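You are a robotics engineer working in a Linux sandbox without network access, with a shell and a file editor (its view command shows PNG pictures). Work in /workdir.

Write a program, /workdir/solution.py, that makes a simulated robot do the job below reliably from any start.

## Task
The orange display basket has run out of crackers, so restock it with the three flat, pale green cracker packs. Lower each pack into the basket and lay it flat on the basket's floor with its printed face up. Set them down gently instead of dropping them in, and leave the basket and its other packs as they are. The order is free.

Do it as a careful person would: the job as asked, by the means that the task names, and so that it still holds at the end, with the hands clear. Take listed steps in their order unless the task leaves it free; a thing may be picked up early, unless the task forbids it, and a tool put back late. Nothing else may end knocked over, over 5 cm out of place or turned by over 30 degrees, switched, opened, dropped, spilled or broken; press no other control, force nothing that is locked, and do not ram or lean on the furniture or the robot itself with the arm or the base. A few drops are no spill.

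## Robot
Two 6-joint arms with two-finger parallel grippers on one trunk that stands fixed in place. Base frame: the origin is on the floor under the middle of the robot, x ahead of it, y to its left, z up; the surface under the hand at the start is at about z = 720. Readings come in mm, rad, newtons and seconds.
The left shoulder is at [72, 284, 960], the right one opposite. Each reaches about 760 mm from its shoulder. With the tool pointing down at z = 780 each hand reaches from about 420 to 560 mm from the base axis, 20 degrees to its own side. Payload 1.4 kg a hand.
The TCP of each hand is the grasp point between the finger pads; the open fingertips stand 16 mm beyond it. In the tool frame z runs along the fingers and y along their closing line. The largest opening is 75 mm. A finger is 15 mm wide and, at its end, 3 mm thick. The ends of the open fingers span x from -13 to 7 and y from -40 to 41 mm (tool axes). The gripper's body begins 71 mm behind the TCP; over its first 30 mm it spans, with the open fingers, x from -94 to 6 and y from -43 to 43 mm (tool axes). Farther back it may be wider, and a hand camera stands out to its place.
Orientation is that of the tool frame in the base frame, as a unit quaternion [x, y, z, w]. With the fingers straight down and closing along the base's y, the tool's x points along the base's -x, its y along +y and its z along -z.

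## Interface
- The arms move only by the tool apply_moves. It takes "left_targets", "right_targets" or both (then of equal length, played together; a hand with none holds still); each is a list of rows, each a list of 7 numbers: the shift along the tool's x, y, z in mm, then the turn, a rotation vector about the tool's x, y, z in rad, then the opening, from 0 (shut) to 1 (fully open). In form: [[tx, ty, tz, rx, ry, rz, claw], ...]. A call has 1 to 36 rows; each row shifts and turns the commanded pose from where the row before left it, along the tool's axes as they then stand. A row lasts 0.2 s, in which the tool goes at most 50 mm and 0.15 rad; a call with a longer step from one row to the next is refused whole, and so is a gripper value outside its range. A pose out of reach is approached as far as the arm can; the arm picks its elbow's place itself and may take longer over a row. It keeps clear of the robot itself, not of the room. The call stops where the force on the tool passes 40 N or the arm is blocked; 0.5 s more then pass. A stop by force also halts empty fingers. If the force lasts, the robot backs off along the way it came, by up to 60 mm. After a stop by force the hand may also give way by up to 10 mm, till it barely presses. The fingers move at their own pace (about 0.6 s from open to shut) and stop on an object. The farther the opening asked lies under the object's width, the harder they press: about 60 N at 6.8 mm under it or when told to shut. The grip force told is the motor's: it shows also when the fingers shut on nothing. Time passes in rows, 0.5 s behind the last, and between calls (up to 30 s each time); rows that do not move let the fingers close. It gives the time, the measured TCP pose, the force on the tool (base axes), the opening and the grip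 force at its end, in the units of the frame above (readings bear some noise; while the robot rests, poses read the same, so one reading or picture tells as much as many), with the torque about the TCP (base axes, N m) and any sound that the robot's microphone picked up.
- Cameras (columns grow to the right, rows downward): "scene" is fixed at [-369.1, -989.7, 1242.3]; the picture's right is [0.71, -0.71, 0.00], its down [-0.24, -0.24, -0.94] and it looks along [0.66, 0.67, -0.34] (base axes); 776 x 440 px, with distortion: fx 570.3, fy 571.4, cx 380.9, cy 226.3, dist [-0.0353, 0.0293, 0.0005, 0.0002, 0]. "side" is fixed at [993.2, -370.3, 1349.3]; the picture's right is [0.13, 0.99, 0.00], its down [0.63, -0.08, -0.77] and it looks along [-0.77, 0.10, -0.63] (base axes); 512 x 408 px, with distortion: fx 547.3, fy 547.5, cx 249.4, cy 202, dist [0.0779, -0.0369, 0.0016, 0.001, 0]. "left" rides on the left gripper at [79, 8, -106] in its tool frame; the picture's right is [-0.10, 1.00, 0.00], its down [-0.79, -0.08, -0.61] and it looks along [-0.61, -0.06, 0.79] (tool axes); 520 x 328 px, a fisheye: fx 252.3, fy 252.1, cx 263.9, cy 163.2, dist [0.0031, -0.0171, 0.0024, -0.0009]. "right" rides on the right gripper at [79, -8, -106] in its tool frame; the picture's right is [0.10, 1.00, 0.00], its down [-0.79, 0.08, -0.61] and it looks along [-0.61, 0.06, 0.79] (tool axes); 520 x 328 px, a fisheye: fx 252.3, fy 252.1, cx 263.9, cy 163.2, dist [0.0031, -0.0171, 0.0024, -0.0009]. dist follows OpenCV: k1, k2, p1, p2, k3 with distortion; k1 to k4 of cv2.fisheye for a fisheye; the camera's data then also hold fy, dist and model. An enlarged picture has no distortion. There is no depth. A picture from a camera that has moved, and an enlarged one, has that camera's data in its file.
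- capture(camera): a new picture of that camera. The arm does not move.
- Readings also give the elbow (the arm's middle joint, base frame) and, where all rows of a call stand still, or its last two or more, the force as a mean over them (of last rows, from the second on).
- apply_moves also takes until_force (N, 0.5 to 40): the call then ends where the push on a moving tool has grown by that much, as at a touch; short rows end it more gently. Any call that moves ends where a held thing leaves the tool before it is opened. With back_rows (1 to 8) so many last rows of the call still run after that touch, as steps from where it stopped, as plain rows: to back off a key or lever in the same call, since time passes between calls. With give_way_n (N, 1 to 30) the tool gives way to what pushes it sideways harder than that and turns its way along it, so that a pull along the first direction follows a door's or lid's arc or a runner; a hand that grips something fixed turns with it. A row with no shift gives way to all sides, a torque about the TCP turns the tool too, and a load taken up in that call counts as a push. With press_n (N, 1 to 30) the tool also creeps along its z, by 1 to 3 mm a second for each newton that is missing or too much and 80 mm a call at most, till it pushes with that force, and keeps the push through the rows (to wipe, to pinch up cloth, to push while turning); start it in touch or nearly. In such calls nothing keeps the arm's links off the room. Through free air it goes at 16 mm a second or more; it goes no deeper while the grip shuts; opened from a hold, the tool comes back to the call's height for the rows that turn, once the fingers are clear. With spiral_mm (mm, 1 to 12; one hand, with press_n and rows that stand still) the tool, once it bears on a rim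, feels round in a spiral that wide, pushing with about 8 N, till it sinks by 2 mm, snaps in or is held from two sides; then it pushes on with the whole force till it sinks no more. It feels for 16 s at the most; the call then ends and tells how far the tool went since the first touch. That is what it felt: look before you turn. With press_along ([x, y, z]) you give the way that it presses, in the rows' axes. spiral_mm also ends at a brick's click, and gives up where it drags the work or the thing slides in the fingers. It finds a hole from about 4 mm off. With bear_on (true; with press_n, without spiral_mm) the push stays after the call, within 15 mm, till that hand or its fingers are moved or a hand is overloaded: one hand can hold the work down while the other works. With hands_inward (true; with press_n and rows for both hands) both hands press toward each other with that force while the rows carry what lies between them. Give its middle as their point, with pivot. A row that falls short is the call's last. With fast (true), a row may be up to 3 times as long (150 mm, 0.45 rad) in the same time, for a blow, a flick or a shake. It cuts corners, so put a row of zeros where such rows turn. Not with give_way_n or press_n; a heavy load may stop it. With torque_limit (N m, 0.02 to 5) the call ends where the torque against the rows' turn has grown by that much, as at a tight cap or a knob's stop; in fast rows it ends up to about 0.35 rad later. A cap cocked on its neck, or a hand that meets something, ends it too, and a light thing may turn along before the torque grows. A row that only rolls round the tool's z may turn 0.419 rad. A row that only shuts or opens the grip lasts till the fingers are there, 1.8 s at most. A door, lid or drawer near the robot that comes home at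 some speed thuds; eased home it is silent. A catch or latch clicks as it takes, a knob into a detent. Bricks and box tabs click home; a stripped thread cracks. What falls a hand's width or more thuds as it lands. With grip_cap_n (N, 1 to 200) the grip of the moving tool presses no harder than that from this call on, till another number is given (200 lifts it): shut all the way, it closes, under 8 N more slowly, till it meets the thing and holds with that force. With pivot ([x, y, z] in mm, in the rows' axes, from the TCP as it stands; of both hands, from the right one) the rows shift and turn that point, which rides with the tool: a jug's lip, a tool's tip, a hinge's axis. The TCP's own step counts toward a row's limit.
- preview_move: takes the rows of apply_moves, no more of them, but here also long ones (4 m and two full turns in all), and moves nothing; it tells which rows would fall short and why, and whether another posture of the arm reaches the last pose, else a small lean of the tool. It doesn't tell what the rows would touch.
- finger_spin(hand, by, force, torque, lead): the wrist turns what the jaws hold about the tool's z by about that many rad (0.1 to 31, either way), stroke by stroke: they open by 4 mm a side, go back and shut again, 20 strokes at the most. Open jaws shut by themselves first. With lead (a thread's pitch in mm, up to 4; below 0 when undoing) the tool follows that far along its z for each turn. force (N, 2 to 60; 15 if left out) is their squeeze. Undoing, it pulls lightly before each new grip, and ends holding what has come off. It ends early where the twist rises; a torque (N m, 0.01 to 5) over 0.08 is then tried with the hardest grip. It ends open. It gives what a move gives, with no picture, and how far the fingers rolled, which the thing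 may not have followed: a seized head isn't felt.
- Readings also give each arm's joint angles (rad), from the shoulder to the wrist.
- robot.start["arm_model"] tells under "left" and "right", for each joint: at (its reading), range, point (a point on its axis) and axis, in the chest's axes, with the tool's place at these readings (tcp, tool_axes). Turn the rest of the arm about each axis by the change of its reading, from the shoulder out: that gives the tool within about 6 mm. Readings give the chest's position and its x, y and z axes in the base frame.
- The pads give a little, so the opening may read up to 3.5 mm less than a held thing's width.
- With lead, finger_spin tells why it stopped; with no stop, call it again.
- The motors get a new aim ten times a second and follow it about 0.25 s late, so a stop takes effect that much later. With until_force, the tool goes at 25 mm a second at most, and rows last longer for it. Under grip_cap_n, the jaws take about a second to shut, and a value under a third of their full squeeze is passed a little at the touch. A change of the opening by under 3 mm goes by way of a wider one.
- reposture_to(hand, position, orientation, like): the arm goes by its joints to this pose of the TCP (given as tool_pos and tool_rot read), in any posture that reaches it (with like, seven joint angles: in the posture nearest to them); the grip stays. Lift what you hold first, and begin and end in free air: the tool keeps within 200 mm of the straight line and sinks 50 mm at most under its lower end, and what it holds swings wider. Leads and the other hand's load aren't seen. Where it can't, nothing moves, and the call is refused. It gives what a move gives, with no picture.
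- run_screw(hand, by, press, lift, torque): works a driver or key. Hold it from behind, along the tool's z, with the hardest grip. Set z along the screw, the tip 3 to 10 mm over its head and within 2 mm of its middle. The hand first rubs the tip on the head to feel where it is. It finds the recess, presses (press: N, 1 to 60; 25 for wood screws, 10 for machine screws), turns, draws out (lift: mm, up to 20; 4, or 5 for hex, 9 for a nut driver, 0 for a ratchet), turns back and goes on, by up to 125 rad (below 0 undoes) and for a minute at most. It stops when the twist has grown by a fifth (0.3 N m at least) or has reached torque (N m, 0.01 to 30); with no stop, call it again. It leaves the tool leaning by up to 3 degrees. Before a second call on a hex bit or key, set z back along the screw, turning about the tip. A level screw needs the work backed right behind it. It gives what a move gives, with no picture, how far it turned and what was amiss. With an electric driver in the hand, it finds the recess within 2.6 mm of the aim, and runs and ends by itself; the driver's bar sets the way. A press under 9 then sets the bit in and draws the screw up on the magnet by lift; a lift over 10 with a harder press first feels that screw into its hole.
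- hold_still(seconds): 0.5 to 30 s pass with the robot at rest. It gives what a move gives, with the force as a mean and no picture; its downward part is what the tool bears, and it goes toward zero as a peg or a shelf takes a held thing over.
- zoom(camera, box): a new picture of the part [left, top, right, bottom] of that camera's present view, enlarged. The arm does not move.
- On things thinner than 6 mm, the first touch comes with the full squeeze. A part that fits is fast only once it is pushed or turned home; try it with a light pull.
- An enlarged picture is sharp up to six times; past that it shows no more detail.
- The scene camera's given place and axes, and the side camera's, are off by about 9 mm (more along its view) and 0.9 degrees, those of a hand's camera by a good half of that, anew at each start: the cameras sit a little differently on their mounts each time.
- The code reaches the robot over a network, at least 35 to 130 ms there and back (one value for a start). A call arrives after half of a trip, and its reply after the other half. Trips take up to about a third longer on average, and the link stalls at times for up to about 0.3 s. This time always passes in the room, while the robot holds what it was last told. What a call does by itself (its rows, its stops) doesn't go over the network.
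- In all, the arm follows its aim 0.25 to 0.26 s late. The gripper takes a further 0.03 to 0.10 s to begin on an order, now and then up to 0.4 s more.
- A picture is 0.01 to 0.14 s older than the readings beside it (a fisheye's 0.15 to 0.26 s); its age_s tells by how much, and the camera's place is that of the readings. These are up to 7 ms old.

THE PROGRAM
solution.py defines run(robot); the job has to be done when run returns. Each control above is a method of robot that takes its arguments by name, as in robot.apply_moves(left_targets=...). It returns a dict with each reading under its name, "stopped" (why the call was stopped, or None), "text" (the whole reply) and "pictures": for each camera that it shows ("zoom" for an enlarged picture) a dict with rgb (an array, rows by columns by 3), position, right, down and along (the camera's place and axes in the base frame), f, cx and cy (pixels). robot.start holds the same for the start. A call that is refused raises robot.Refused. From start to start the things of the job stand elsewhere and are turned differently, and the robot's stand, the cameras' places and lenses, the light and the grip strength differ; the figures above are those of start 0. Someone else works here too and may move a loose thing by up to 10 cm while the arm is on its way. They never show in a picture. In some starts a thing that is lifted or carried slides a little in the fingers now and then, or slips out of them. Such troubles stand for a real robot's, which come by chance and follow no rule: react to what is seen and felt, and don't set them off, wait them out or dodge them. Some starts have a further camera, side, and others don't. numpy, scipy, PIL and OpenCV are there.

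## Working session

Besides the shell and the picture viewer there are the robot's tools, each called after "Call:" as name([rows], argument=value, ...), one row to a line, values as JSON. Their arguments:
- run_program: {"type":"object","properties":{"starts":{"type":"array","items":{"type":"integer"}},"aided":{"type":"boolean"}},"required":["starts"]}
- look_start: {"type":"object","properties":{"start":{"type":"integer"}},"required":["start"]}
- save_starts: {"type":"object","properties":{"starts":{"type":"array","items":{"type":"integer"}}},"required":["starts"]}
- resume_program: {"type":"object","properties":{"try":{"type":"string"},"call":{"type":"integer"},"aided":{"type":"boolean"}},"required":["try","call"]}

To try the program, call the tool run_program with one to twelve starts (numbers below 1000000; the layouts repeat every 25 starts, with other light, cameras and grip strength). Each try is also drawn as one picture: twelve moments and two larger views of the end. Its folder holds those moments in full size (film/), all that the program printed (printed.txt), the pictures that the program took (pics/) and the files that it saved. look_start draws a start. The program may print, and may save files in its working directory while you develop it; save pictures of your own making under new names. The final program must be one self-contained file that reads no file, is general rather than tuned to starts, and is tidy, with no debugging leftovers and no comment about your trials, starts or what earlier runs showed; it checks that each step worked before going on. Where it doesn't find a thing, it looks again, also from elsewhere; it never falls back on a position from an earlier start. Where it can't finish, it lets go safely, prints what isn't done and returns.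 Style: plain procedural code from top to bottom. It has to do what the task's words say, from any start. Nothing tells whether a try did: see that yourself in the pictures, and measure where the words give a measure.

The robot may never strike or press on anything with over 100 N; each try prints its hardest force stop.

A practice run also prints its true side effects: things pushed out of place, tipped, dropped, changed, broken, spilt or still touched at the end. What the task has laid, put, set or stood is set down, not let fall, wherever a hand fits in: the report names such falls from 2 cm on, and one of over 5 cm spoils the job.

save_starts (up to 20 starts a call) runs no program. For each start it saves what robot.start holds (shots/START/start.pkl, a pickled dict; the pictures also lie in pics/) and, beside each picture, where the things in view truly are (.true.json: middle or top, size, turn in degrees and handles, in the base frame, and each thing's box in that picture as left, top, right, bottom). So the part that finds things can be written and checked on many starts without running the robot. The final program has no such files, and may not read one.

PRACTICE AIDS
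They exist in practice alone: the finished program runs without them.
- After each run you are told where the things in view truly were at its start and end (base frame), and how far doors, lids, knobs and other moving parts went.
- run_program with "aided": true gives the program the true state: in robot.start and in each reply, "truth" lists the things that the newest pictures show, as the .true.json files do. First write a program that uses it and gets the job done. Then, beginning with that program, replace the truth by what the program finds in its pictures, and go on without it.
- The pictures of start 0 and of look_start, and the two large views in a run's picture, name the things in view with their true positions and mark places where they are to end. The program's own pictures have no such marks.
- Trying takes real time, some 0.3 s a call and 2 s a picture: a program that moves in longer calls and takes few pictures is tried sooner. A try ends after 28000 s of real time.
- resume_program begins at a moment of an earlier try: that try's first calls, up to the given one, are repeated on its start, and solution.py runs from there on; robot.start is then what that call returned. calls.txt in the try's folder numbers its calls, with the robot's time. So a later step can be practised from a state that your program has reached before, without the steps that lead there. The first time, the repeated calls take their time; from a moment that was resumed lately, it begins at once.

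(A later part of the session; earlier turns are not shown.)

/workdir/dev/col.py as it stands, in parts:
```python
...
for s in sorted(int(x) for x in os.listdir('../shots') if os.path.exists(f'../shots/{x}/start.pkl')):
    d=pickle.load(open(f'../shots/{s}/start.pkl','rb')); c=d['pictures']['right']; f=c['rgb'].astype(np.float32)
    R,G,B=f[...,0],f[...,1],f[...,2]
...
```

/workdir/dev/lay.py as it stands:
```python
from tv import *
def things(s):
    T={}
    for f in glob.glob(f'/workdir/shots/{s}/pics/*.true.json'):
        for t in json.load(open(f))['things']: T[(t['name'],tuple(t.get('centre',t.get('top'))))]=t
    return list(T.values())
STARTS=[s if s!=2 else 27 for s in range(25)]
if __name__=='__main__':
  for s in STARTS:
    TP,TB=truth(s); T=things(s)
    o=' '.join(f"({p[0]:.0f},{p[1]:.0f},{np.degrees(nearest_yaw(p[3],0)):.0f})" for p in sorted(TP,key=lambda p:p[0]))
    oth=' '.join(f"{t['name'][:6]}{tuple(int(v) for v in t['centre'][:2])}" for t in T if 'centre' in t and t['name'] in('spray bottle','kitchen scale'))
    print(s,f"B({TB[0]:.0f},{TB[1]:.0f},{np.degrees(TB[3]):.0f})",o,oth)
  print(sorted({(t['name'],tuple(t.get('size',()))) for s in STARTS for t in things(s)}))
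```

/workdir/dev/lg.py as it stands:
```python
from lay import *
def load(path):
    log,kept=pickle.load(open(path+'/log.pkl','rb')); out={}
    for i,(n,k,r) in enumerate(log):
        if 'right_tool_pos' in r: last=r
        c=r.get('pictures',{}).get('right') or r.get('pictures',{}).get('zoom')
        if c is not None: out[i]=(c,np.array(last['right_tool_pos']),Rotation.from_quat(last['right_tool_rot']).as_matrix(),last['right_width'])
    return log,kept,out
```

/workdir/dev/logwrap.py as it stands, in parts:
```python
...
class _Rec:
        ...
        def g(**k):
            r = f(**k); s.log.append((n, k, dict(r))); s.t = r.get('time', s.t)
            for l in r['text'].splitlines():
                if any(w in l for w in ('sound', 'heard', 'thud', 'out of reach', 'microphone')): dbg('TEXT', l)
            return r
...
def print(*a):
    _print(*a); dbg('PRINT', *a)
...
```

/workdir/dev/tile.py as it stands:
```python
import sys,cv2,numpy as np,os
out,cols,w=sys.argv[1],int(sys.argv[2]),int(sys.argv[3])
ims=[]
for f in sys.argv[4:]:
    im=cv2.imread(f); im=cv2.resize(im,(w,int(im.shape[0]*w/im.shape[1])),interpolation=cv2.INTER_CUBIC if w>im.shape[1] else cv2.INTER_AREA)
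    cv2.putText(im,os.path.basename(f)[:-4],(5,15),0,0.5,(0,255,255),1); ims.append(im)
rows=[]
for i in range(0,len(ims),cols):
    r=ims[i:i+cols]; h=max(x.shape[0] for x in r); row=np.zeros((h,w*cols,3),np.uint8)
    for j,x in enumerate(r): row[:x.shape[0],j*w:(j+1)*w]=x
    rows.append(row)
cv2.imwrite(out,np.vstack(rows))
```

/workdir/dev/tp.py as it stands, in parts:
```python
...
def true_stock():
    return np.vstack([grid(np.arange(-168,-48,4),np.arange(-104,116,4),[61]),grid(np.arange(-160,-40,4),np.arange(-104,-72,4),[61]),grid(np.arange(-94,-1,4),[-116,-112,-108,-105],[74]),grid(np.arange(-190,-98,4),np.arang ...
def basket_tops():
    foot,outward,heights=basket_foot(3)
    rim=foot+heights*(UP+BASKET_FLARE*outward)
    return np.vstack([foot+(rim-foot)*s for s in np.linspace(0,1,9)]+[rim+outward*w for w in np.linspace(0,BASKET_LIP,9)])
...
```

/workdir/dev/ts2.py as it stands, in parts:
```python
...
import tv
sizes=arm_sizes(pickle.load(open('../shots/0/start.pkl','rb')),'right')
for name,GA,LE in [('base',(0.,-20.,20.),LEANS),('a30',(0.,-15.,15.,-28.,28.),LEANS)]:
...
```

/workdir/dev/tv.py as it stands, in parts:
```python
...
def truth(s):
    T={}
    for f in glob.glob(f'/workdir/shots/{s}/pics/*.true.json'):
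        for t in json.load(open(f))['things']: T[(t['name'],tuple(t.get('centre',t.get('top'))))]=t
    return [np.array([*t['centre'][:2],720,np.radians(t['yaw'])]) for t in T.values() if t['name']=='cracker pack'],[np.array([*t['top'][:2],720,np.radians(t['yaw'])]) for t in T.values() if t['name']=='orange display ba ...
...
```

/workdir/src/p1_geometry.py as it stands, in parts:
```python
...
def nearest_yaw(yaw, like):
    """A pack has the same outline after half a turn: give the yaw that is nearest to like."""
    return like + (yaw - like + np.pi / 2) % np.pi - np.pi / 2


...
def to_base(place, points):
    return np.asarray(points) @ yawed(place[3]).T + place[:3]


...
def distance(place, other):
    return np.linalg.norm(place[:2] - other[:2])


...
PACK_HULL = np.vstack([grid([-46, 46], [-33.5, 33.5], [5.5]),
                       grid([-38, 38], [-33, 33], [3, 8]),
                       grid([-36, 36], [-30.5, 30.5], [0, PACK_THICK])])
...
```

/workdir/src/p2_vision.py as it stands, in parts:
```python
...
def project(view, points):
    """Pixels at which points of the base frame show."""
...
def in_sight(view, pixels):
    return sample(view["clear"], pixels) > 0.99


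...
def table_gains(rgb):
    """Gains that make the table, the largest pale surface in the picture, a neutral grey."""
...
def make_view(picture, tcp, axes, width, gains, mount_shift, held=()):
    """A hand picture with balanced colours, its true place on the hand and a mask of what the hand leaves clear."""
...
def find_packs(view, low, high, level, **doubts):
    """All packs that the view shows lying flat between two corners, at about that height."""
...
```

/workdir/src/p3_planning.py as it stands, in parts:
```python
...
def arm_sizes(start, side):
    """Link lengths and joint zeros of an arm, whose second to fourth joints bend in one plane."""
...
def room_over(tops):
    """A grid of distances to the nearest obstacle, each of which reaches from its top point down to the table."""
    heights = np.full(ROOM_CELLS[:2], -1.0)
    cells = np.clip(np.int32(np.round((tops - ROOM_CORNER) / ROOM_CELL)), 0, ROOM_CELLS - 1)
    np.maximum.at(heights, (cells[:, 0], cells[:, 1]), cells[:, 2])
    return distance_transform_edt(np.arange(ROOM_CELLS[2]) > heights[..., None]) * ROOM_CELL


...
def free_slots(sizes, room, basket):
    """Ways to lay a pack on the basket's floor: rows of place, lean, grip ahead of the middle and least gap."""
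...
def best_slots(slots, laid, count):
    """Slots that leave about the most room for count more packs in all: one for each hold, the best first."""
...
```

Call:
run_program(starts=[14,21], aided=true)

```text
start 14: the program ran to its end; ended at 1003 s after 903 calls; force stops 0; side effects: none; picture: runs/012_start14/film.png
truly, at the start (base frame, mm): cracker pack middle [455.0, -516.0, 725.0], turned 111.0 degrees; orange display basket top [535.0, -78.0, 726.0], turned 177.0 degrees; cracker pack middle [440.0, -369.0, 725.0], turned 30.0 degrees; cracker pack middle [708.0, -364.0, 725.0], turned 108.0 degrees; display basket middle [535.0, -84.0, 802.0], turned 177.0 degrees; crisp bag middle [455.0, 209.0, 741.0], turned -89.0 degrees; tea biscuit pack middle [589.0, 31.0, 759.0], turned 177.0 degrees; sandwich biscuit pack middle [637.0, -2.0, 753.0], turned 176.0 degrees; sandwich biscuit pack middle [644.0, -65.0, 753.0], turned 176.0 degrees; sandwich biscuit pack middle [643.0, -80.0, 753.0], turned 176.0 degrees; sandwich biscuit pack middle [642.0, 13.0, 753.0], turned 176.0 degrees; sandwich biscuit pack middle [647.0, -34.0, 753.0], turned 176.0 degrees; sandwich biscuit pack middle [649.0, -49.0, 753.0], turned 176.0 degrees; sandwich biscuit pack middle [650.0, -18.0, 753.0], turned 176.0 degrees; sandwich biscuit pack middle [646.0, -96.0, 753.0], turned 176.0 degrees; sandwich biscuit pack middle [643.0, -127.0, 753.0], turned 176.0 degrees
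truly, at the end (base frame, mm): cracker pack middle [474.0, -499.0, 725.0], turned 149.0 degrees; orange display basket top [535.0, -78.0, 726.0], turned 177.0 degrees; cracker pack middle [440.0, -369.0, 725.0], turned 30.0 degrees; cracker pack middle [708.0, -364.0, 725.0], turned 108.0 degrees; kitchen scale middle [760.0, -550.0, 729.0], turned 90.0 degrees; display basket middle [535.0, -84.0, 802.0], turned 177.0 degrees; sandwich biscuit pack middle [639.0, -189.0, 753.0], turned 176.0 degrees; corn puff carton middle [437.0, -229.0, 507.0], turned -88.0 degrees; sandwich biscuit pack middle [637.0, -174.0, 753.0], turned 176.0 degrees; crisp bag middle [455.0, 209.0, 741.0], turned -89.0 degrees; tea biscuit pack middle [589.0, 31.0, 759.0], turned 177.0 degrees; sandwich biscuit pack middle [640.0, -158.0, 753.0], turned 176.0 degrees; spray bottle middle [825.0, -395.0, 855.0], turned 70.0 degrees; kitchen scale tare button middle [846.0, -495.0, 739.0], slid to -0.0 (shut 0.0, open 2.0); sandwich biscuit pack middle [643.0, -143.0, 753.0], turned 176.0 degrees; spray bottle trigger middle [812.0, -429.0, 945.0], turned to -0.0 degrees (shut 0.0, open 20.0)
truly, parts that move: spray bottle trigger turns from 0 (shut) to 20 (open) degrees: -0 at the start, -0 to -0 on the way, -0 at the end; kitchen scale tare button slides from 0 (shut) to 2 (open) mm: -0 at the start, -0 to -0 on the way, -0 at the end

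start 21: the program ran to its end; ended at 1100 s after 959 calls; force stops 0; side effects: none; picture: runs/012_start21/film.png
truly, at the start (base frame, mm): cracker pack middle [453.0, -512.0, 725.0], turned 101.0 degrees; orange display basket top [529.0, -111.0, 726.0], turned 6.0 degrees; cracker pack middle [602.0, -383.0, 725.0], turned -144.0 degrees; cracker pack middle [622.0, -496.0, 725.0], turned -170.0 degrees; sandwich biscuit pack middle [409.0, -17.0, 753.0], turned 5.0 degrees; sandwich biscuit pack middle [413.0, -32.0, 753.0], turned 5.0 degrees; sandwich biscuit pack middle [413.0, -48.0, 753.0], turned 5.0 degrees; sandwich biscuit pack middle [413.0, -64.0, 753.0], turned 5.0 degrees; sandwich biscuit pack middle [415.0, -79.0, 753.0], turned 5.0 degrees; sandwich biscuit pack middle [414.0, -95.0, 753.0], turned 5.0 degrees; sandwich biscuit pack middle [416.0, -110.0, 753.0], turned 5.0 degrees; sandwich biscuit pack middle [422.0, -126.0, 753.0], turned 5.0 degrees; sandwich biscuit pack middle [423.0, -141.0, 753.0], turned 5.0 degrees; sandwich biscuit pack middle [421.0, -157.0, 753.0], turned 5.0 degrees; sandwich biscuit pack middle [425.0, -172.0, 753.0], turned 5.0 degrees; tea biscuit pack middle [400.0, -262.0, 759.0], turned 6.0 degrees
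truly, at the end (base frame, mm): cracker pack middle [469.0, -499.0, 725.0], turned 152.0 degrees; orange display basket top [529.0, -111.0, 726.0], turned 6.0 degrees; cracker pack middle [602.0, -383.0, 725.0], turned -144.0 degrees; cracker pack middle [622.0, -496.0, 725.0], turned -170.0 degrees; sandwich biscuit pack middle [409.0, -17.0, 753.0], turned 5.0 degrees; sandwich biscuit pack middle [413.0, -32.0, 753.0], turned 5.0 degrees; sandwich biscuit pack middle [413.0, -48.0, 753.0], turned 5.0 degrees; sandwich biscuit pack middle [413.0, -64.0, 753.0], turned 5.0 degrees; sandwich biscuit pack middle [415.0, -79.0, 753.0], turned 5.0 degrees; sandwich biscuit pack middle [414.0, -95.0, 753.0], turned 5.0 degrees; tea biscuit pack middle [400.0, -262.0, 759.0], turned 6.0 degrees; sandwich biscuit pack middle [416.0, -110.0, 753.0], turned 5.0 degrees; tea biscuit pack middle [399.0, -250.0, 759.0], turned 6.0 degrees; sandwich biscuit pack middle [422.0, -126.0, 753.0], turned 5.0 degrees; sandwich biscuit pack middle [423.0, -141.0, 753.0], turned 5.0 degrees; tea biscuit pack middle [398.0, -238.0, 759.0], turned 6.0 degrees
```

```bash
cd /workdir/dev; cat > t13.py <<'E'
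from lg import *
import sys
for run in sys.argv[1:]:
    log,kept,P=load('../runs/'+run); print('==',run); o=''; 
    for i,(n,k,r) in enumerate(log):
        if n!='apply_moves': continue
        rows=k.get('right_targets')
        if rows and rows[0][6]==0:
            p=np.array(r['right_tool_pos']); R=Rotation.from_quat(r['right_tool_rot']).as_matrix()
            C=[t for t in r['truth'] if t['name']=='cracker pack']
            if not C: continue
            c=min(C,key=lambda t:np.linalg.norm(p-t['centre'])); d=(c['centre']-p)@R
            if not o: o=f'{[x for t,j,x in kept if t=="hold" and j>=i][:1]} F{r["right_grasp_force"]} w{r["right_width"]} z{d[2]:.0f} '; d0=d; t0=r['time']; ti=0
            elif abs(d[2]-d0[2])>2.7 or abs(c['tilt']-ti)>5 or r['stopped']: o+=f"| {r['time']-t0:.0f}s h{c['centre'][2]-725:.0f} {d[0]-d0[0]:.0f},{d[2]-d0[2]:.0f} t{c['tilt']:.0f} "+('LOST' if r['stopped'] else ''); d0=d; ti=c['tilt']
        elif o: print(o[:170]); o=''
E
python3 t13.py 012_start14 012_start21
```

```text
== 012_start14
[(200, 0, -20)] F54.1 w66.3 z13 
[(45, 0, 0)] F42.3 w66.5 z11 
[(200, 0, 0)] F54.2 w66.4 z11 
[(45, 0.3, -20)] F42.3 w66.3 z20 | 6s h0 42,49 t0 LOST
[(200, 0.3, -20)] F54.1 w66.3 z20 | 6s h0 50,46 t0 LOST
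[(45, 0.3, 0)] F42.5 w66.6 z13 
[(200, 0.3, 0)] F54.0 w66.3 z14 
[(45, 0.3, 20)] F42.9 w66.5 z4 
[(200, 0.5, 0)] F53.9 w66.2 z15 
[(45, 0, -20)] F41.4 w66.8 z12 
[(200, 0, -20)] F53.8 w66.6 z12 
[(45, 0, 0)] F41.8 w66.6 z11 
[(200, 0, 0)] F53.9 w66.5 z11 
[(45, 0.3, -20)] F42.6 w66.5 z20 
[(200, 0.3, -20)] F53.6 w66.3 z21 
[(45, 0.3, 0)] F43.0 w66.4 z14 
[(200, 0.3, 0)] F53.7 w66.6 z12 
[(45, 0.3, 20)] F42.8 w66.4 z6 
[(200, 0.5, 0)] F54.2 w66.3 z15 
== 012_start21
[(45, 0, -20)] F41.1 w66.5 z12 | 7s h0 9,53 t0 LOST
[(200, 0, -20)] F53.1 w66.6 z11 
[(45, 0, 0)] F41.7 w66.8 z12 
[(200, 0, 0)] F53.1 w66.6 z11 
[(45, 0.3, -20)] F41.9 w66.6 z17 | 2s h1 1,4 t0 
[(200, 0.3, -20)] F53.1 w66.5 z17 
[(45, 0.3, 0)] F41.9 w66.6 z12 
[(200, 0.3, 0)] F52.8 w66.3 z11 
[(45, 0.3, 20)] F41.9 w66.6 z5 
[(200, 0.5, 0)] F53.1 w66.3 z10 
[(45, 0, -20)] F41.1 w66.6 z12 
[(200, 0, -20)] F52.4 w66.7 z12 
[(45, 0, 0)] F40.7 w66.5 z12 
[(200, 0, 0)] F52.9 w66.6 z12 
[(45, 0.3, -20)] F41.6 w66.1 z17 
[(200, 0.3, -20)] F52.8 w66.3 z17 
[(45, 0.3, 0)] F41.5 w66.5 z11 
[(200, 0.3, 0)] F53.2 w66.5 z12 
[(45, 0.3, 20)] F41.5 w66.7 z5 | 2s h0 2,7 t0 
[(200, 0.5, 0)] F53.2 w66.3 z10 
```

```bash
cd /workdir; cd dev; python3 - <<'E'
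from lg import *
log,kept,P=load('../runs/011_start23')
print(log[125][2]['text'][:900]); print(log[125][2].keys())
for run,rg in (('011_start23',range(122,129)),('011_start4',range(190,195))):
  log,kept,P=load('../runs/'+run)
  for i in rg:
    n,k,r=log[i]
    if n=='apply_moves': print(i,len(k['right_targets']),np.round(k['right_targets'][0],2),r['right_tool_pos'],r['right_width'],r['right_joint angles'])
print(log[0][2]['arm_model']['right']['range'])
E
```

```text
time: 144.7
left_tool_pos: [299.7, 300.3, 1000.5]
left_tool_rot: [0.0, 1.0, 0.001, 0.001]
left_force: [-0.2, -0.5, -0.1]
left_mean force: [0.17, -0.17, 0.01]
left_ft_torque: [0.04, 0.03, 0.02]
left_width: 74.9
left_grasp_force: 0.1
left_joint angles: [0.0, 0.044, 0.0, 1.7, 1.396, 1.573, 0.0]
left_elbow: [94.3, 299.4, 1225.1]
right_tool_pos: [570.7, -91.4, 749.3]
right_tool_rot: [-0.016, 0.982, 0.02, 0.186]
right_force: [-3.6, -1.0, 2.0]
right_mean force: [3.77, 1.39, 0.78]
right_ft_torque: [0.07, -0.08, 0.01]
right_width: 75.2
right_grasp_force: 0.1
right_joint angles: [0.391, 1.171, 0.0, 0.935, 0.668, 1.669, 0.34]
right_elbow: [301.7, -200.2, 1062.0]
right hand out of reach, approached as far as the arm can: row 1 (row 1: the arm can't take that pose from this posture; short by 0.0 mm and 0.07 rad)
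right joints allow a turn about the tool's z of: [1.745, -2.443]
chest position: [-0.1, 0
dict_keys(['stopped', 'text', 'time', 'left_tool_pos', 'left_tool_rot', 'left_force', 'left_mean force', 'left_ft_torque', 'left_width', 'left_grasp_force', 'left_joint angles', 'left_elbow', 'right_tool_pos', 'right_tool_rot', 'right_force', 'right_mean force', 'right_ft_torque', 'right_width', 'right_grasp_force', 'right_joint angles', 'right_elbow', 'right hand out of reach, approached as far as the arm can', "right joints allow a turn about the tool's z of", 'chest position', 'chest axes', 'pictures'])
122 1 [ 3.1 -0.3  2.7  0.   0.   0.   0. ] [570.0, -91.2, 748.0] 66.6 [0.393, 1.189, 0.0, 0.902, 0.7, 1.67, 0.34]
123 1 [ 2.7 -1.3  2.8  0.   0.   0.   0. ] [570.2, -92.0, 748.0] 66.6 [0.391, 1.182, 0.0, 0.916, 0.688, 1.67, 0.34]
124 1 [ 2.8 -0.7  2.8  0.   0.   0.   0. ] [569.9, -91.8, 747.3] 66.5 [0.391, 1.176, 0.0, 0.93, 0.675, 1.67, 0.34]
125 2 [0. 0. 0. 0. 0. 0. 1.] [570.7, -91.4, 749.3] 75.2 [0.391, 1.171, 0.0, 0.935, 0.668, 1.669, 0.34]
126 3 [ 1.1 -0.1  2.8  0.   0.   0.   1. ] [568.6, -92.6, 748.7] 75.2 [0.391, 1.098, 0.0, 1.098, 0.525, 1.67, 0.34]
127 1 [-4.   1.  -5.9  0.   0.   0.   1. ] [564.8, -94.2, 749.0] 75.2 [0.391, 1.096, 0.0, 1.096, 0.548, 1.67, 0.339]
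128 1 [-6.5  2.  -4.9  0.   0.   0.   1. ] [564.9, -94.6, 749.1] 75.2 [0.389, 1.119, 0.0, 1.044, 0.599, 1.67, 0.339]
190 1 [3.4 1.8 2.6 0.  0.  0.  0. ] [420.8, -32.5, 745.1] 66.3 [0.621, 0.819, 0.0, 1.644, 0.401, 1.346, -0.766]
191 1 [3.3 1.7 2.6 0.  0.  0.  0. ] [420.7, -32.7, 744.9] 66.3 [0.621, 0.815, 0.0, 1.655, 0.391, 1.344, -0.766]
192 2 [0. 0. 0. 0. 0. 0. 1.] [420.3, -32.4, 746.9] 75.0 [0.621, 0.81, 0.0, 1.653, 0.398, 1.34, -0.764]
193 3 [1.1 0.1 2.8 0.  0.  0.  1. ] [419.7, -34.1, 746.8] 75.0 [0.609, 0.771, 0.0, 1.742, 0.291, 1.318, -0.764]
194 1 [-3.6 -0.5 -6.1  0.   0.   0.   1. ] [419.5, -33.9, 747.3] 75.0 [0.609, 0.77, 0.0, 1.74, 0.295, 1.318, -0.764]
[[-2.58309, 3.01942], [-1.53589, 2.05949], [0.0, 0.0], [0.03491, 3.05433], [-1.53589, 1.53589], [0.03491, 3.10669], [-2.05949, 2.05949]]
```

```bash
cd /workdir; ls runs/011_start0/pics | grep png | tr '\n' ' ' | sed 's/_right.png//g'; python3 dev/tile.py dev/a.png 3 520 runs/011_start0/pics/{071,073,075}_right.png 2>&1 | tail -1
```

```text
000_left.png 000 000_scene.png 000_side.png 006 007_zoom.png 010 011_zoom.png 013 016 019 022 028 032 034 048 054 058 060 086 089 092 095 097 099 102 104 110 114 116 121 123 126 128 131 133 135 138 143 147 149 162 167 171 173 197 200 202 204 207 209 211 213 220 222 224 247 249 251 253 256 262 265 267 280 286 289 292 314 316 318 321 AttributeError: 'NoneType' object has no attribute 'shape'
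```

```bash
cd /workdir/dev; cat > show.py <<'E'
# python3 show.py run cols scale idx|a-b ...  (pictures by log index)
from lg import *
log,kept,P=load('../runs/'+sys.argv[1]); cols=int(sys.argv[2]); sc=float(sys.argv[3]); ims=[]
for a in sys.argv[4:]:
    lo,hi=(a.split('-')*2)[:2]
    for i in P:
        if int(lo)<=i<=int(hi): ims.append(cv2.putText(cv2.resize(P[i][0]['rgb'][:,:,::-1],(520,328)),str(i),(5,320),0,.8,(0,255,255),2))
ims+=[ims[0]*0]*(-len(ims)%cols)
cv2.imwrite('a.png',cv2.resize(np.vstack([np.hstack(ims[i:i+cols]) for i in range(0,len(ims),cols)]),None,fx=sc,fy=sc,interpolation=cv2.INTER_AREA))
E
python3 show.py 011_start0 3 1 65-77
```

```text
(no output)
```

View /workdir/dev/a.png

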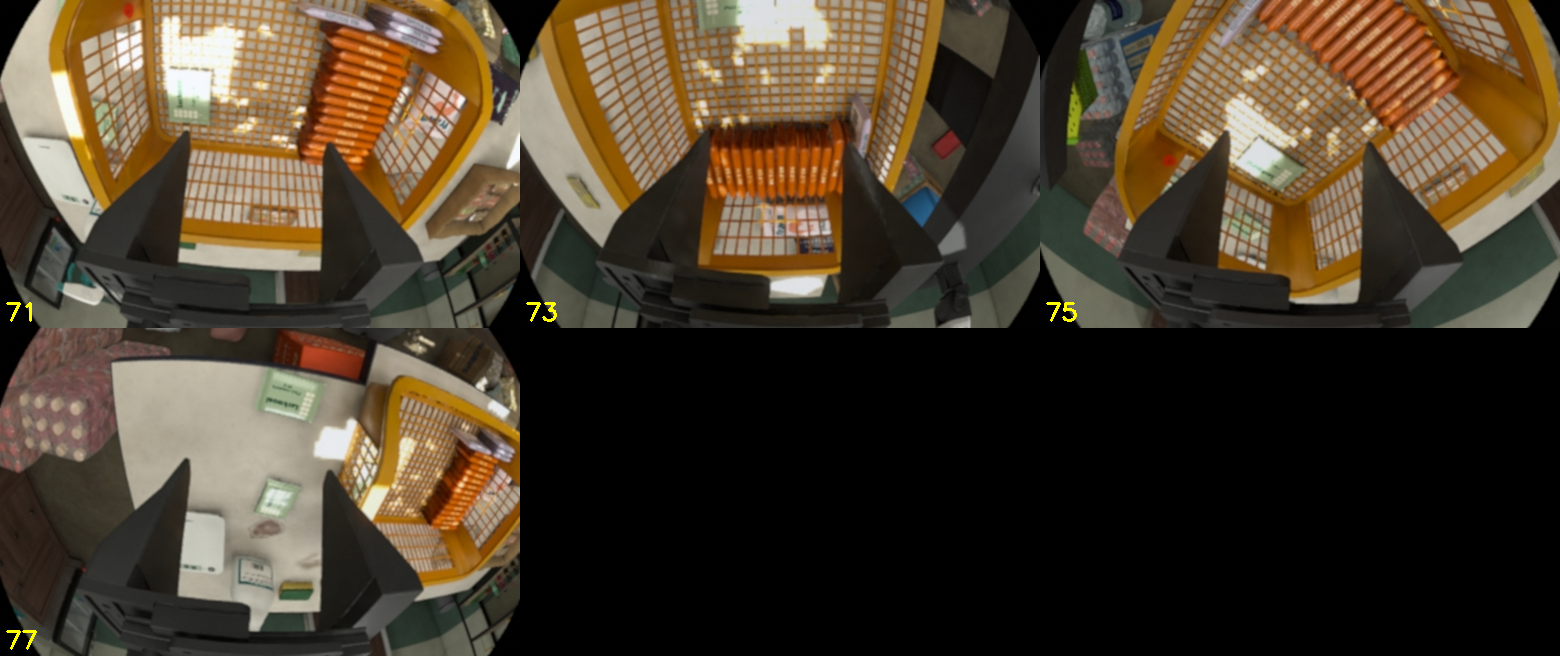

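Call:
save_starts(starts=[100,101,103,104,105,106,107,108,109,110,111,112,113,114,115,116,117,118,119,120])

```text
shots/100: start.pkl, pics/000_scene.true.json, pics/000_right.true.json, pics/000_left.true.json, pics/000_side.true.json
shots/101: start.pkl, pics/000_scene.true.json, pics/000_right.true.json, pics/000_left.true.json, pics/000_side.true.json
shots/103: start.pkl, pics/000_scene.true.json, pics/000_right.true.json, pics/000_left.true.json, pics/000_side.true.json
shots/104: start.pkl, pics/000_scene.true.json, pics/000_right.true.json, pics/000_left.true.json, pics/000_side.true.json
shots/105: start.pkl, pics/000_scene.true.json, pics/000_right.true.json, pics/000_left.true.json, pics/000_side.true.json
shots/106: start.pkl, pics/000_scene.true.json, pics/000_right.true.json, pics/000_left.true.json, pics/000_side.true.json
shots/107: start.pkl, pics/000_scene.true.json, pics/000_right.true.json, pics/000_left.true.json, pics/000_side.true.json
shots/108: start.pkl, pics/000_scene.true.json, pics/000_right.true.json, pics/000_left.true.json, pics/000_side.true.json
shots/109: start.pkl, pics/000_scene.true.json, pics/000_right.true.json, pics/000_left.true.json, pics/000_side.true.json
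shots/110: start.pkl, pics/000_scene.true.json, pics/000_right.true.json, pics/000_left.true.json, pics/000_side.true.json
shots/111: start.pkl, pics/000_scene.true.json, pics/000_right.true.json, pics/000_left.true.json, pics/000_side.true.json
shots/112: start.pkl, pics/000_scene.true.json, pics/000_right.true.json, pics/000_left.true.json, pics/000_side.true.json
shots/113: start.pkl, pics/000_scene.true.json, pics/000_right.true.json, pics/000_left.true.json, pics/000_side.true.json
shots/114: start.pkl, pics/000_scene.true.json, pics/000_right.true.json, pics/000_left.true.json, pics/000_side.true.json
shots/115: start.pkl, pics/000_scene.true.json, pics/000_right.true.json, pics/000_left.true.json, pics/000_side.true.json
shots/116: start.pkl, pics/000_scene.true.json, pics/000_right.true.json, pics/000_left.true.json, pics/000_side.true.json
shots/117: start.pkl, pics/000_scene.true.json, pics/000_right.true.json, pics/000_left.true.json, pics/000_side.true.json
shots/118: start.pkl, pics/000_scene.true.json, pics/000_right.true.json, pics/000_left.true.json, pics/000_side.true.json
shots/119: start.pkl, pics/000_scene.true.json, pics/000_right.true.json, pics/000_left.true.json, pics/000_side.true.json
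shots/120: start.pkl, pics/000_scene.true.json, pics/000_right.true.json, pics/000_left.true.json, pics/000_side.true.json
```

Call:
save_starts(starts=[121,122,123,124,125,126,127,128,129,130,131,132,133,134,135,136,137,138,139,140])

```text
shots/121: start.pkl, pics/000_scene.true.json, pics/000_right.true.json, pics/000_left.true.json, pics/000_side.true.json
shots/122: start.pkl, pics/000_scene.true.json, pics/000_right.true.json, pics/000_left.true.json, pics/000_side.true.json
shots/123: start.pkl, pics/000_scene.true.json, pics/000_right.true.json, pics/000_left.true.json, pics/000_side.true.json
shots/124: start.pkl, pics/000_scene.true.json, pics/000_right.true.json, pics/000_left.true.json, pics/000_side.true.json
shots/125: start.pkl, pics/000_scene.true.json, pics/000_right.true.json, pics/000_left.true.json, pics/000_side.true.json
shots/126: start.pkl, pics/000_scene.true.json, pics/000_right.true.json, pics/000_left.true.json, pics/000_side.true.json
start 127: the simulator could not run this start; take another
shots/128: start.pkl, pics/000_scene.true.json, pics/000_right.true.json, pics/000_left.true.json, pics/000_side.true.json
shots/129: start.pkl, pics/000_scene.true.json, pics/000_right.true.json, pics/000_left.true.json, pics/000_side.true.json
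shots/130: start.pkl, pics/000_scene.true.json, pics/000_right.true.json, pics/000_left.true.json, pics/000_side.true.json
shots/131: start.pkl, pics/000_scene.true.json, pics/000_right.true.json, pics/000_left.true.json, pics/000_side.true.json
shots/132: start.pkl, pics/000_scene.true.json, pics/000_right.true.json, pics/000_left.true.json, pics/000_side.true.json
shots/133: start.pkl, pics/000_scene.true.json, pics/000_right.true.json, pics/000_left.true.json, pics/000_side.true.json
shots/134: start.pkl, pics/000_scene.true.json, pics/000_right.true.json, pics/000_left.true.json, pics/000_side.true.json
shots/135: start.pkl, pics/000_scene.true.json, pics/000_right.true.json, pics/000_left.true.json, pics/000_side.true.json
shots/136: start.pkl, pics/000_scene.true.json, pics/000_right.true.json, pics/000_left.true.json, pics/000_side.true.json
shots/137: start.pkl, pics/000_scene.true.json, pics/000_right.true.json, pics/000_left.true.json, pics/000_side.true.json
shots/138: start.pkl, pics/000_scene.true.json, pics/000_right.true.json, pics/000_left.true.json, pics/000_side.true.json
shots/139: start.pkl, pics/000_scene.true.json, pics/000_right.true.json, pics/000_left.true.json, pics/000_side.true.json
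shots/140: start.pkl, pics/000_scene.true.json, pics/000_right.true.json, pics/000_left.true.json, pics/000_side.true.json
```

```bash
cd /workdir/dev; python3 - <<'E'
from lg import *
for run in ('011_start0','011_start4','011_start11','011_start21','011_start23','006_start13'):
    log,kept,P=load('../runs/'+run); o=''
    for i in P:
        if log[i][0]=='zoom' and i-1 in P and log[i-1][0]=='capture':
            l,t,r,b=log[i][1]['box']; o+=f" | {np.percentile(P[i-1][0]['rgb'][t:b,l:r,1],[30,70])} {np.percentile(P[i][0]['rgb'][...,1],[30,70])}"
    print(run,o)
E
cat > t14.py <<'E'
from lg import *
import os
ims=[]; bad=[]
for s in sorted(int(d) for d in os.listdir('../shots') if os.path.exists(f'../shots/{d}/start.pkl')):
    r=pickle.load(open(f'../shots/{s}/start.pkl','rb')); c=r['pictures']['right']; TP,TB=truth(s)
    v=make_view(c,np.array(r['right_tool_pos']),Rotation.from_quat(r['right_tool_rot']).as_matrix(),r['right_width'],table_gains(c['rgb']),np.zeros(3))
    F=find_packs(v,(150,-800),(900,300),720)
    for q in TP:
        px=project(v,to_base(q,PACK_HULL)); vis=in_sight(v,px).mean()
        f=[f for f in F if distance(f['place'],q)<40]
        if vis>.8 and (not f or f[0]['matched']<.62 or abs(nearest_yaw(f[0]['place'][3],q[3])-q[3])>.15):
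            u=px.mean(0); im=cv2.resize(cv2.getRectSubPix(c['rgb'][:,:,::-1].copy(),(100,100),tuple(map(float,u))),(200,200),interpolation=cv2.INTER_CUBIC)
            ims.append(cv2.putText(im,f"{s} {f[0]['matched'] if f else 0:.2f}",(3,20),0,.6,(255,0,0),2))
    for f in F:
        if min(distance(f['place'],q) for q in TP)>40: print('false',s,f['place'],round(f['matched'],2))
print(len(ims)); ims+=[ims[0]*0]*(-len(ims)%7)
cv2.imwrite('a.png',np.vstack([np.hstack(ims[i:i+7]) for i in range(0,len(ims),7)]))
E
python3 t14.py
```

```text
011_start0  | [ 89. 179.] [ 43. 149.] | [155. 183.] [113. 139.]
011_start4  | [ 48. 163.] [ 51. 149.] | [129. 168.] [ 72. 185.]
011_start11  | [ 52. 185.] [ 44. 152.] | [113. 166.] [ 61. 166.] | [41. 71.] [47. 80.] | [ 48. 164.] [ 42. 143.]
011_start21  | [ 44. 175.] [ 48. 154.] | [160. 188.] [110. 204.]
011_start23  | [ 49. 182.] [ 41. 151.] | [148. 172.] [124. 160.]
006_start13  | [141. 239.] [ 66. 184.] | [204. 240.] [173. 208.]
false 5 [ 343.4 -527.8  721.5   -0.1] 0.54
false 11 [ 612.8 -426.1  723.7    3.1] 0.86
false 11 [ 694.5 -398.3  720.2    1.2] 0.55
false 14 [ 763.9 -344.9  720.2    0.4] 0.62
false 15 [ 710.4 -353.7  719.8    0.2] 0.64
false 22 [ 665.8 -375.3  716.6    3.1] 0.75
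false 23 [ 581.9 -499.6  722.7    2.8] 0.72
false 101 [ 645.8 -478.5  719.9    0.1] 0.68
false 112 [ 713.9 -385.8  721.1    3.3] 0.8
false 113 [ 699.2 -407.6  719.8    2.8] 0.73
false 113 [ 530.4 -390.4  714.5    3.1] 0.63
false 119 [ 549.9 -524.2  719.3    3.3] 0.77
false 119 [ 420.  -542.6  715.2    3.4] 0.69
false 120 [ 656.2 -389.7  723.5    2.9] 0.89
false 124 [ 567.9 -503.2  719.2    0.1] 0.63
false 126 [ 638.1 -507.4  721.5    0.2] 0.73
false 132 [ 675.3 -404.7  717.3    0.3] 1.0
false 139 [ 782.1 -340.3  720.1    0.4] 0.54
4
```

View /workdir/dev/a.png

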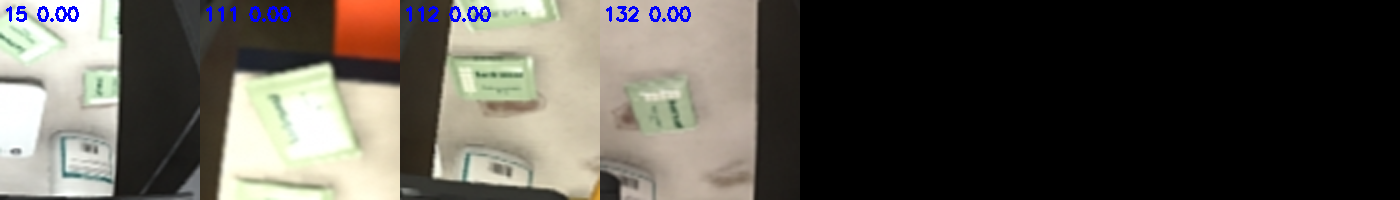

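```bash
cd /workdir; sed -n '70,73p' runs/011_start0/calls.txt | cut -c1-100; cat > solution.py <<'E'
import cv2, numpy as np, pickle
def run(robot):
    ims=[]; L=[]
    for h in (35,50,70):
        r=robot.zoom(camera='right',box=[188-h,95-h,188+h,95+h]); p=r['pictures']['zoom']; L.append(p)
        print(p['rgb'].shape,{k:v for k,v in p.items() if k!='rgb'}); ims.append(cv2.resize(p['rgb'][:,:,::-1],(400,400)))
    cv2.imwrite('z.png',np.hstack(ims)); pickle.dump(L,open('z.pkl','wb'))
    print(robot.preview_move(right_targets=[[0,0,0,0,0,0,1]])['text'][:400])
E
```

```text
70 89.6 s apply_moves
71 89.7 s capture
72 94.3 s apply_moves
73 94.5 s capture
```

Call:
resume_program(try="011_start0", call=71)

```text
start 0: the program ran to its end; ended at 90 s after 4 calls; force stops 0; side effects: none; picture: runs/015_start0/film.png
truly, at the start (base frame, mm): cracker pack middle [351.0, -384.0, 725.0], turned -97.0 degrees; orange display basket top [449.0, -70.0, 726.0], turned -90.0 degrees; cracker pack middle [446.0, -463.0, 725.0], turned 93.0 degrees; cracker pack middle [558.0, -369.0, 725.0], turned 169.0 degrees; tea biscuit pack middle [338.0, -22.0, 759.0], turned -90.0 degrees; sandwich biscuit pack middle [353.0, 33.0, 753.0], turned -92.0 degrees; tea biscuit pack middle [313.0, 74.0, 759.0], turned -90.0 degrees; sandwich biscuit pack middle [369.0, 28.0, 753.0], turned -91.0 degrees; tea biscuit pack middle [325.0, 74.0, 759.0], turned -90.0 degrees; tea biscuit pack middle [337.0, 74.0, 759.0], turned -90.0 degrees; sandwich biscuit pack middle [384.0, 42.0, 753.0], turned -92.0 degrees; sandwich biscuit pack middle [400.0, 40.0, 753.0], turned -91.0 degrees; sandwich biscuit pack middle [415.0, 42.0, 753.0], turned -91.0 degrees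; sandwich biscuit pack middle [431.0, 38.0, 753.0], turned -91.0 degrees; display basket middle [455.0, -70.0, 802.0], turned -90.0 degrees; sandwich biscuit pack middle [447.0, 38.0, 753.0], turned -91.0 degrees
truly, at the end (base frame, mm): cracker pack middle [351.0, -384.0, 725.0], turned -97.0 degrees; orange display basket top [449.0, -70.0, 726.0], turned -90.0 degrees; cracker pack middle [493.0, -196.0, 731.0], turned 180.0 degrees; cracker pack middle [558.0, -369.0, 725.0], turned 169.0 degrees; display basket middle [455.0, -70.0, 802.0], turned -90.0 degrees; tea biscuit pack middle [338.0, -22.0, 759.0], turned -90.0 degrees; sandwich biscuit pack middle [369.0, 28.0, 753.0], turned -91.0 degrees; sandwich biscuit pack middle [353.0, 33.0, 753.0], turned -92.0 degrees; sandwich biscuit pack middle [400.0, 40.0, 753.0], turned -91.0 degrees; sandwich biscuit pack middle [384.0, 42.0, 753.0], turned -92.0 degrees; sandwich biscuit pack middle [431.0, 38.0, 753.0], turned -91.0 degrees; sandwich biscuit pack middle [415.0, 42.0, 753.0], turned -91.0 degrees; sandwich biscuit pack middle [447.0, 38.0, 753.0], turned -91.0 degrees; sandwich biscuit pack middle [462.0, 41.0, 753.0], turned -91.0 degrees; crisp bag middle [367.0, 358.0, 741.0], turned 3.0 degrees; sandwich biscuit pack middle [478.0, 42.0, 753.0], turned -91.0 degrees
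truly, parts that move: spray bottle trigger turns from 0 (shut) to 20 (open) degrees: -0 at the start, -0 to -0 on the way, -0 at the end; kitchen scale tare button slides from 0 (shut) to 2 (open) mm: -0 at the start, -0 to -0 on the way, -0 at the end
(520, 520, 3) {'position': array([ 305.2, -110.3, 1070.4]), 'right': array([-0.0995,  0.995 , -0.0147]), 'down': array([0.7273, 0.0828, 0.6813]), 'along': array([ 0.679 ,  0.0571, -0.7319]), 'f': 1541.0, 'cx': 773.3, 'cy': 723.1, 'age_s': 0.194}
(520, 520, 3) {'position': array([ 305.2, -110.3, 1070.4]), 'right': array([-0.0995,  0.995 , -0.0147]), 'down': array([0.7273, 0.0828, 0.6813]), 'along': array([ 0.6791,  0.0572, -0.7319]), 'f': 1052.5, 'cx': 628.2, 'cy': 593.1, 'age_s': 0.197}
(520, 520, 3) {'position': array([ 305.2, -110.3, 1070.4]), 'right': array([-0.0995,  0.995 , -0.0147]), 'down': array([0.7273, 0.0828, 0.6813]), 'along': array([ 0.6791,  0.0572, -0.7319]), 'f': 717.9, 'cx': 536.8, 'cy': 511.5, 'age_s': 0.181}
every row is in reach
```

View /workdir/runs/015_start0/z.png

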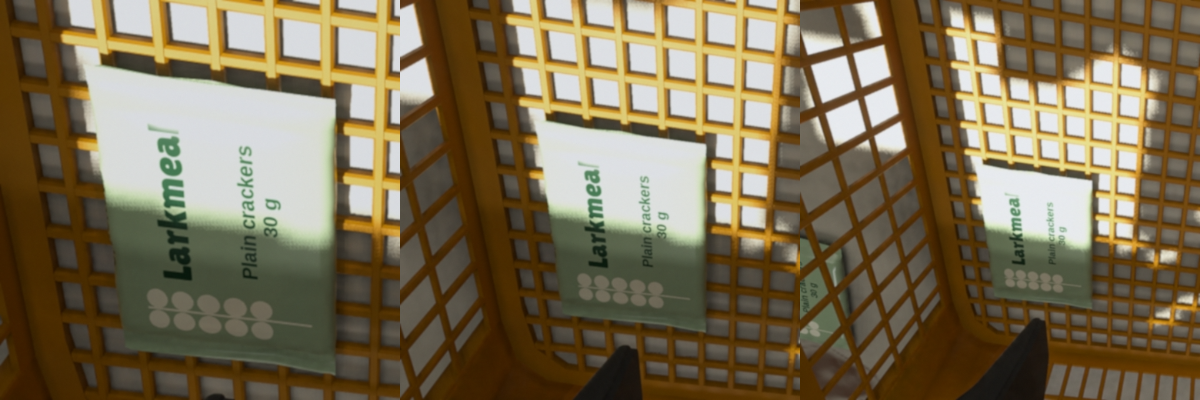

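```bash
cd /workdir/dev; cat > t15.py <<'E'
from lg import *
import os
ims=[]
for s in sorted(int(d) for d in os.listdir('../shots') if os.path.exists(f'../shots/{d}/start.pkl')):
    r=pickle.load(open(f'../shots/{s}/start.pkl','rb')); c=r['pictures']['scene']
    xs,ys=np.meshgrid(np.arange(280,800,4),np.arange(-240,-600,-4))
    im=cv2.remap(c['rgb'][:,:,::-1].copy(),np.float32(project(c,np.stack([xs,ys,xs*0+722],-1))),None,cv2.INTER_LINEAR)
    ims.append(cv2.putText(im,str(s),(40,86),0,.4,(255,0,0),1))
ims+=[ims[0]*0]*(-len(ims)%11)
cv2.imwrite('a.png',np.vstack([np.hstack(ims[i:i+11]) for i in range(0,len(ims),11)]))
E
python3 t15.py
```

```text
(no output)
```

View /workdir/dev/a.png

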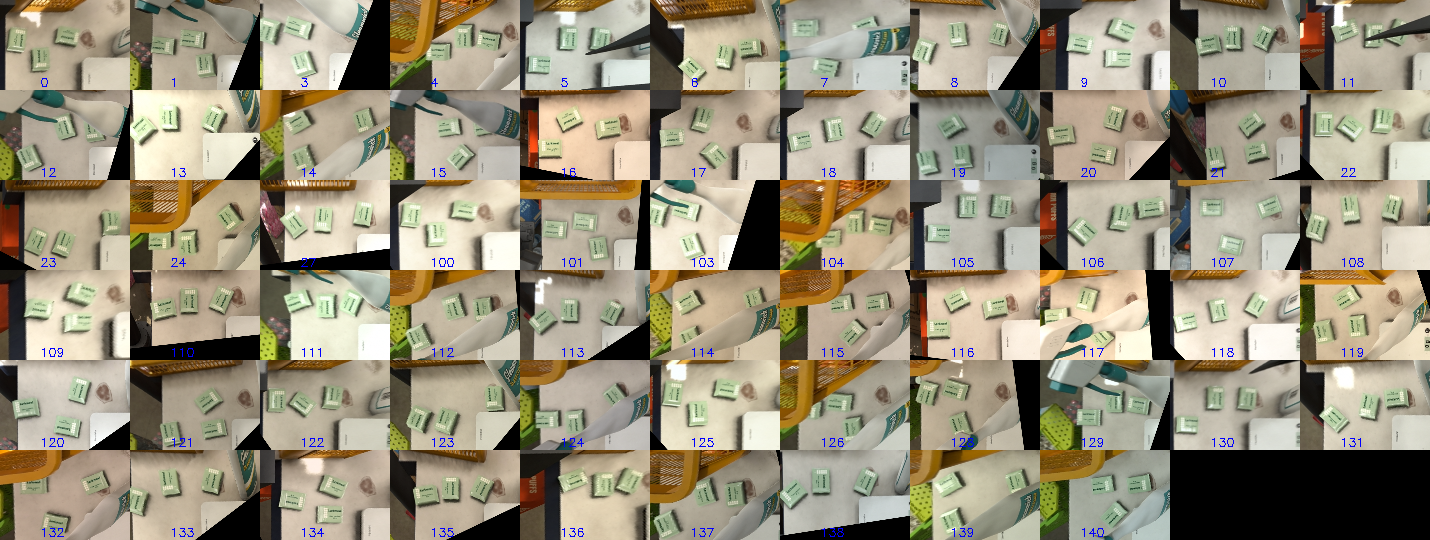

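```bash
cd /workdir/dev; cat > ts2.py <<'E'
from tp import *
import tv
sizes=arm_sizes(pickle.load(open('../shots/0/start.pkl','rb')),'right')
for s in STARTS:
  o=''
  for GA in [(0.,),(0.,-8.,8.),(0.,-20.,20.)]:
    tv.GRIPS_AHEAD=GA
    rng=np.random.default_rng(1); o+=' |'
    for k in range(3):
        TP,TB=truth(s); TB=TB+rng.normal(0,1,4)*[4,4,0,.04]
        room=room_over(to_base(TB,np.vstack([basket_tops(),true_stock()+[4,0,0]])))
        slots=free_slots(sizes,room,TB); laid=np.zeros((0,4)); g=[]
        for n in (3,2,1):
            B=best_slots(slots,laid,n)
            if not B: g.append(-1); break
            sl=B[0]; laid=np.vstack([laid,sl[:4]+rng.normal(0,1,4)*[4,4,0,.03]]); g.append(sl[6])
        o+=f" {min(g):.0f}"
  print(s,o,end=' ;; ' if s%2 else '\n')
E
python3 ts2.py
```

```text
0  | 18 16 17 | 18 16 17 | 18 16 17
1  | 17 17 18 | 17 17 18 | 17 19 18 ;; 27  | 15 15 14 | 15 15 14 | 15 15 14 ;; 3  | 16 18 18 | 16 17 18 | 16 17 18 ;; 4  | 17 18 17 | 17 18 17 | 17 18 18
5  | 18 16 17 | 18 16 17 | 18 16 17 ;; 6  | 16 15 15 | 17 15 15 | 17 15 15
7  | 17 17 17 | 17 17 17 | 17 17 17 ;; 8  | 15 15 16 | 15 15 16 | 15 15 16
9  | 17 16 17 | 17 16 17 | 17 16 17 ;; 10  | 15 15 15 | 15 15 15 | 15 15 15
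11  | 17 16 17 | 17 16 17 | 17 16 17 ;; 12  | 17 17 18 | 17 17 18 | 18 17 18
13  | 16 15 15 | 16 15 15 | 16 15 15 ;; 14  | 17 17 18 | 17 17 18 | 18 17 18
15  | 17 18 17 | 18 18 17 | 17 18 17 ;; 16  | 16 16 16 | 16 16 16 | 16 16 16
17  | 18 16 17 | 18 16 17 | 18 16 17 ;; 18  | 18 16 17 | 18 16 17 | 18 16 17
19  | 15 15 16 | 16 15 16 | 16 15 16 ;; 20  | 15 15 16 | 15 15 16 | 15 15 16
21  | 12 12 12 | 12 12 12 | 13 12 12 ;; 22  | 18 16 17 | 18 16 17 | 18 16 17
23  | 16 16 15 | 16 16 15 | 16 16 15 ;; 24  | 17 17 17 | 17 17 17 | 17 19 17
```

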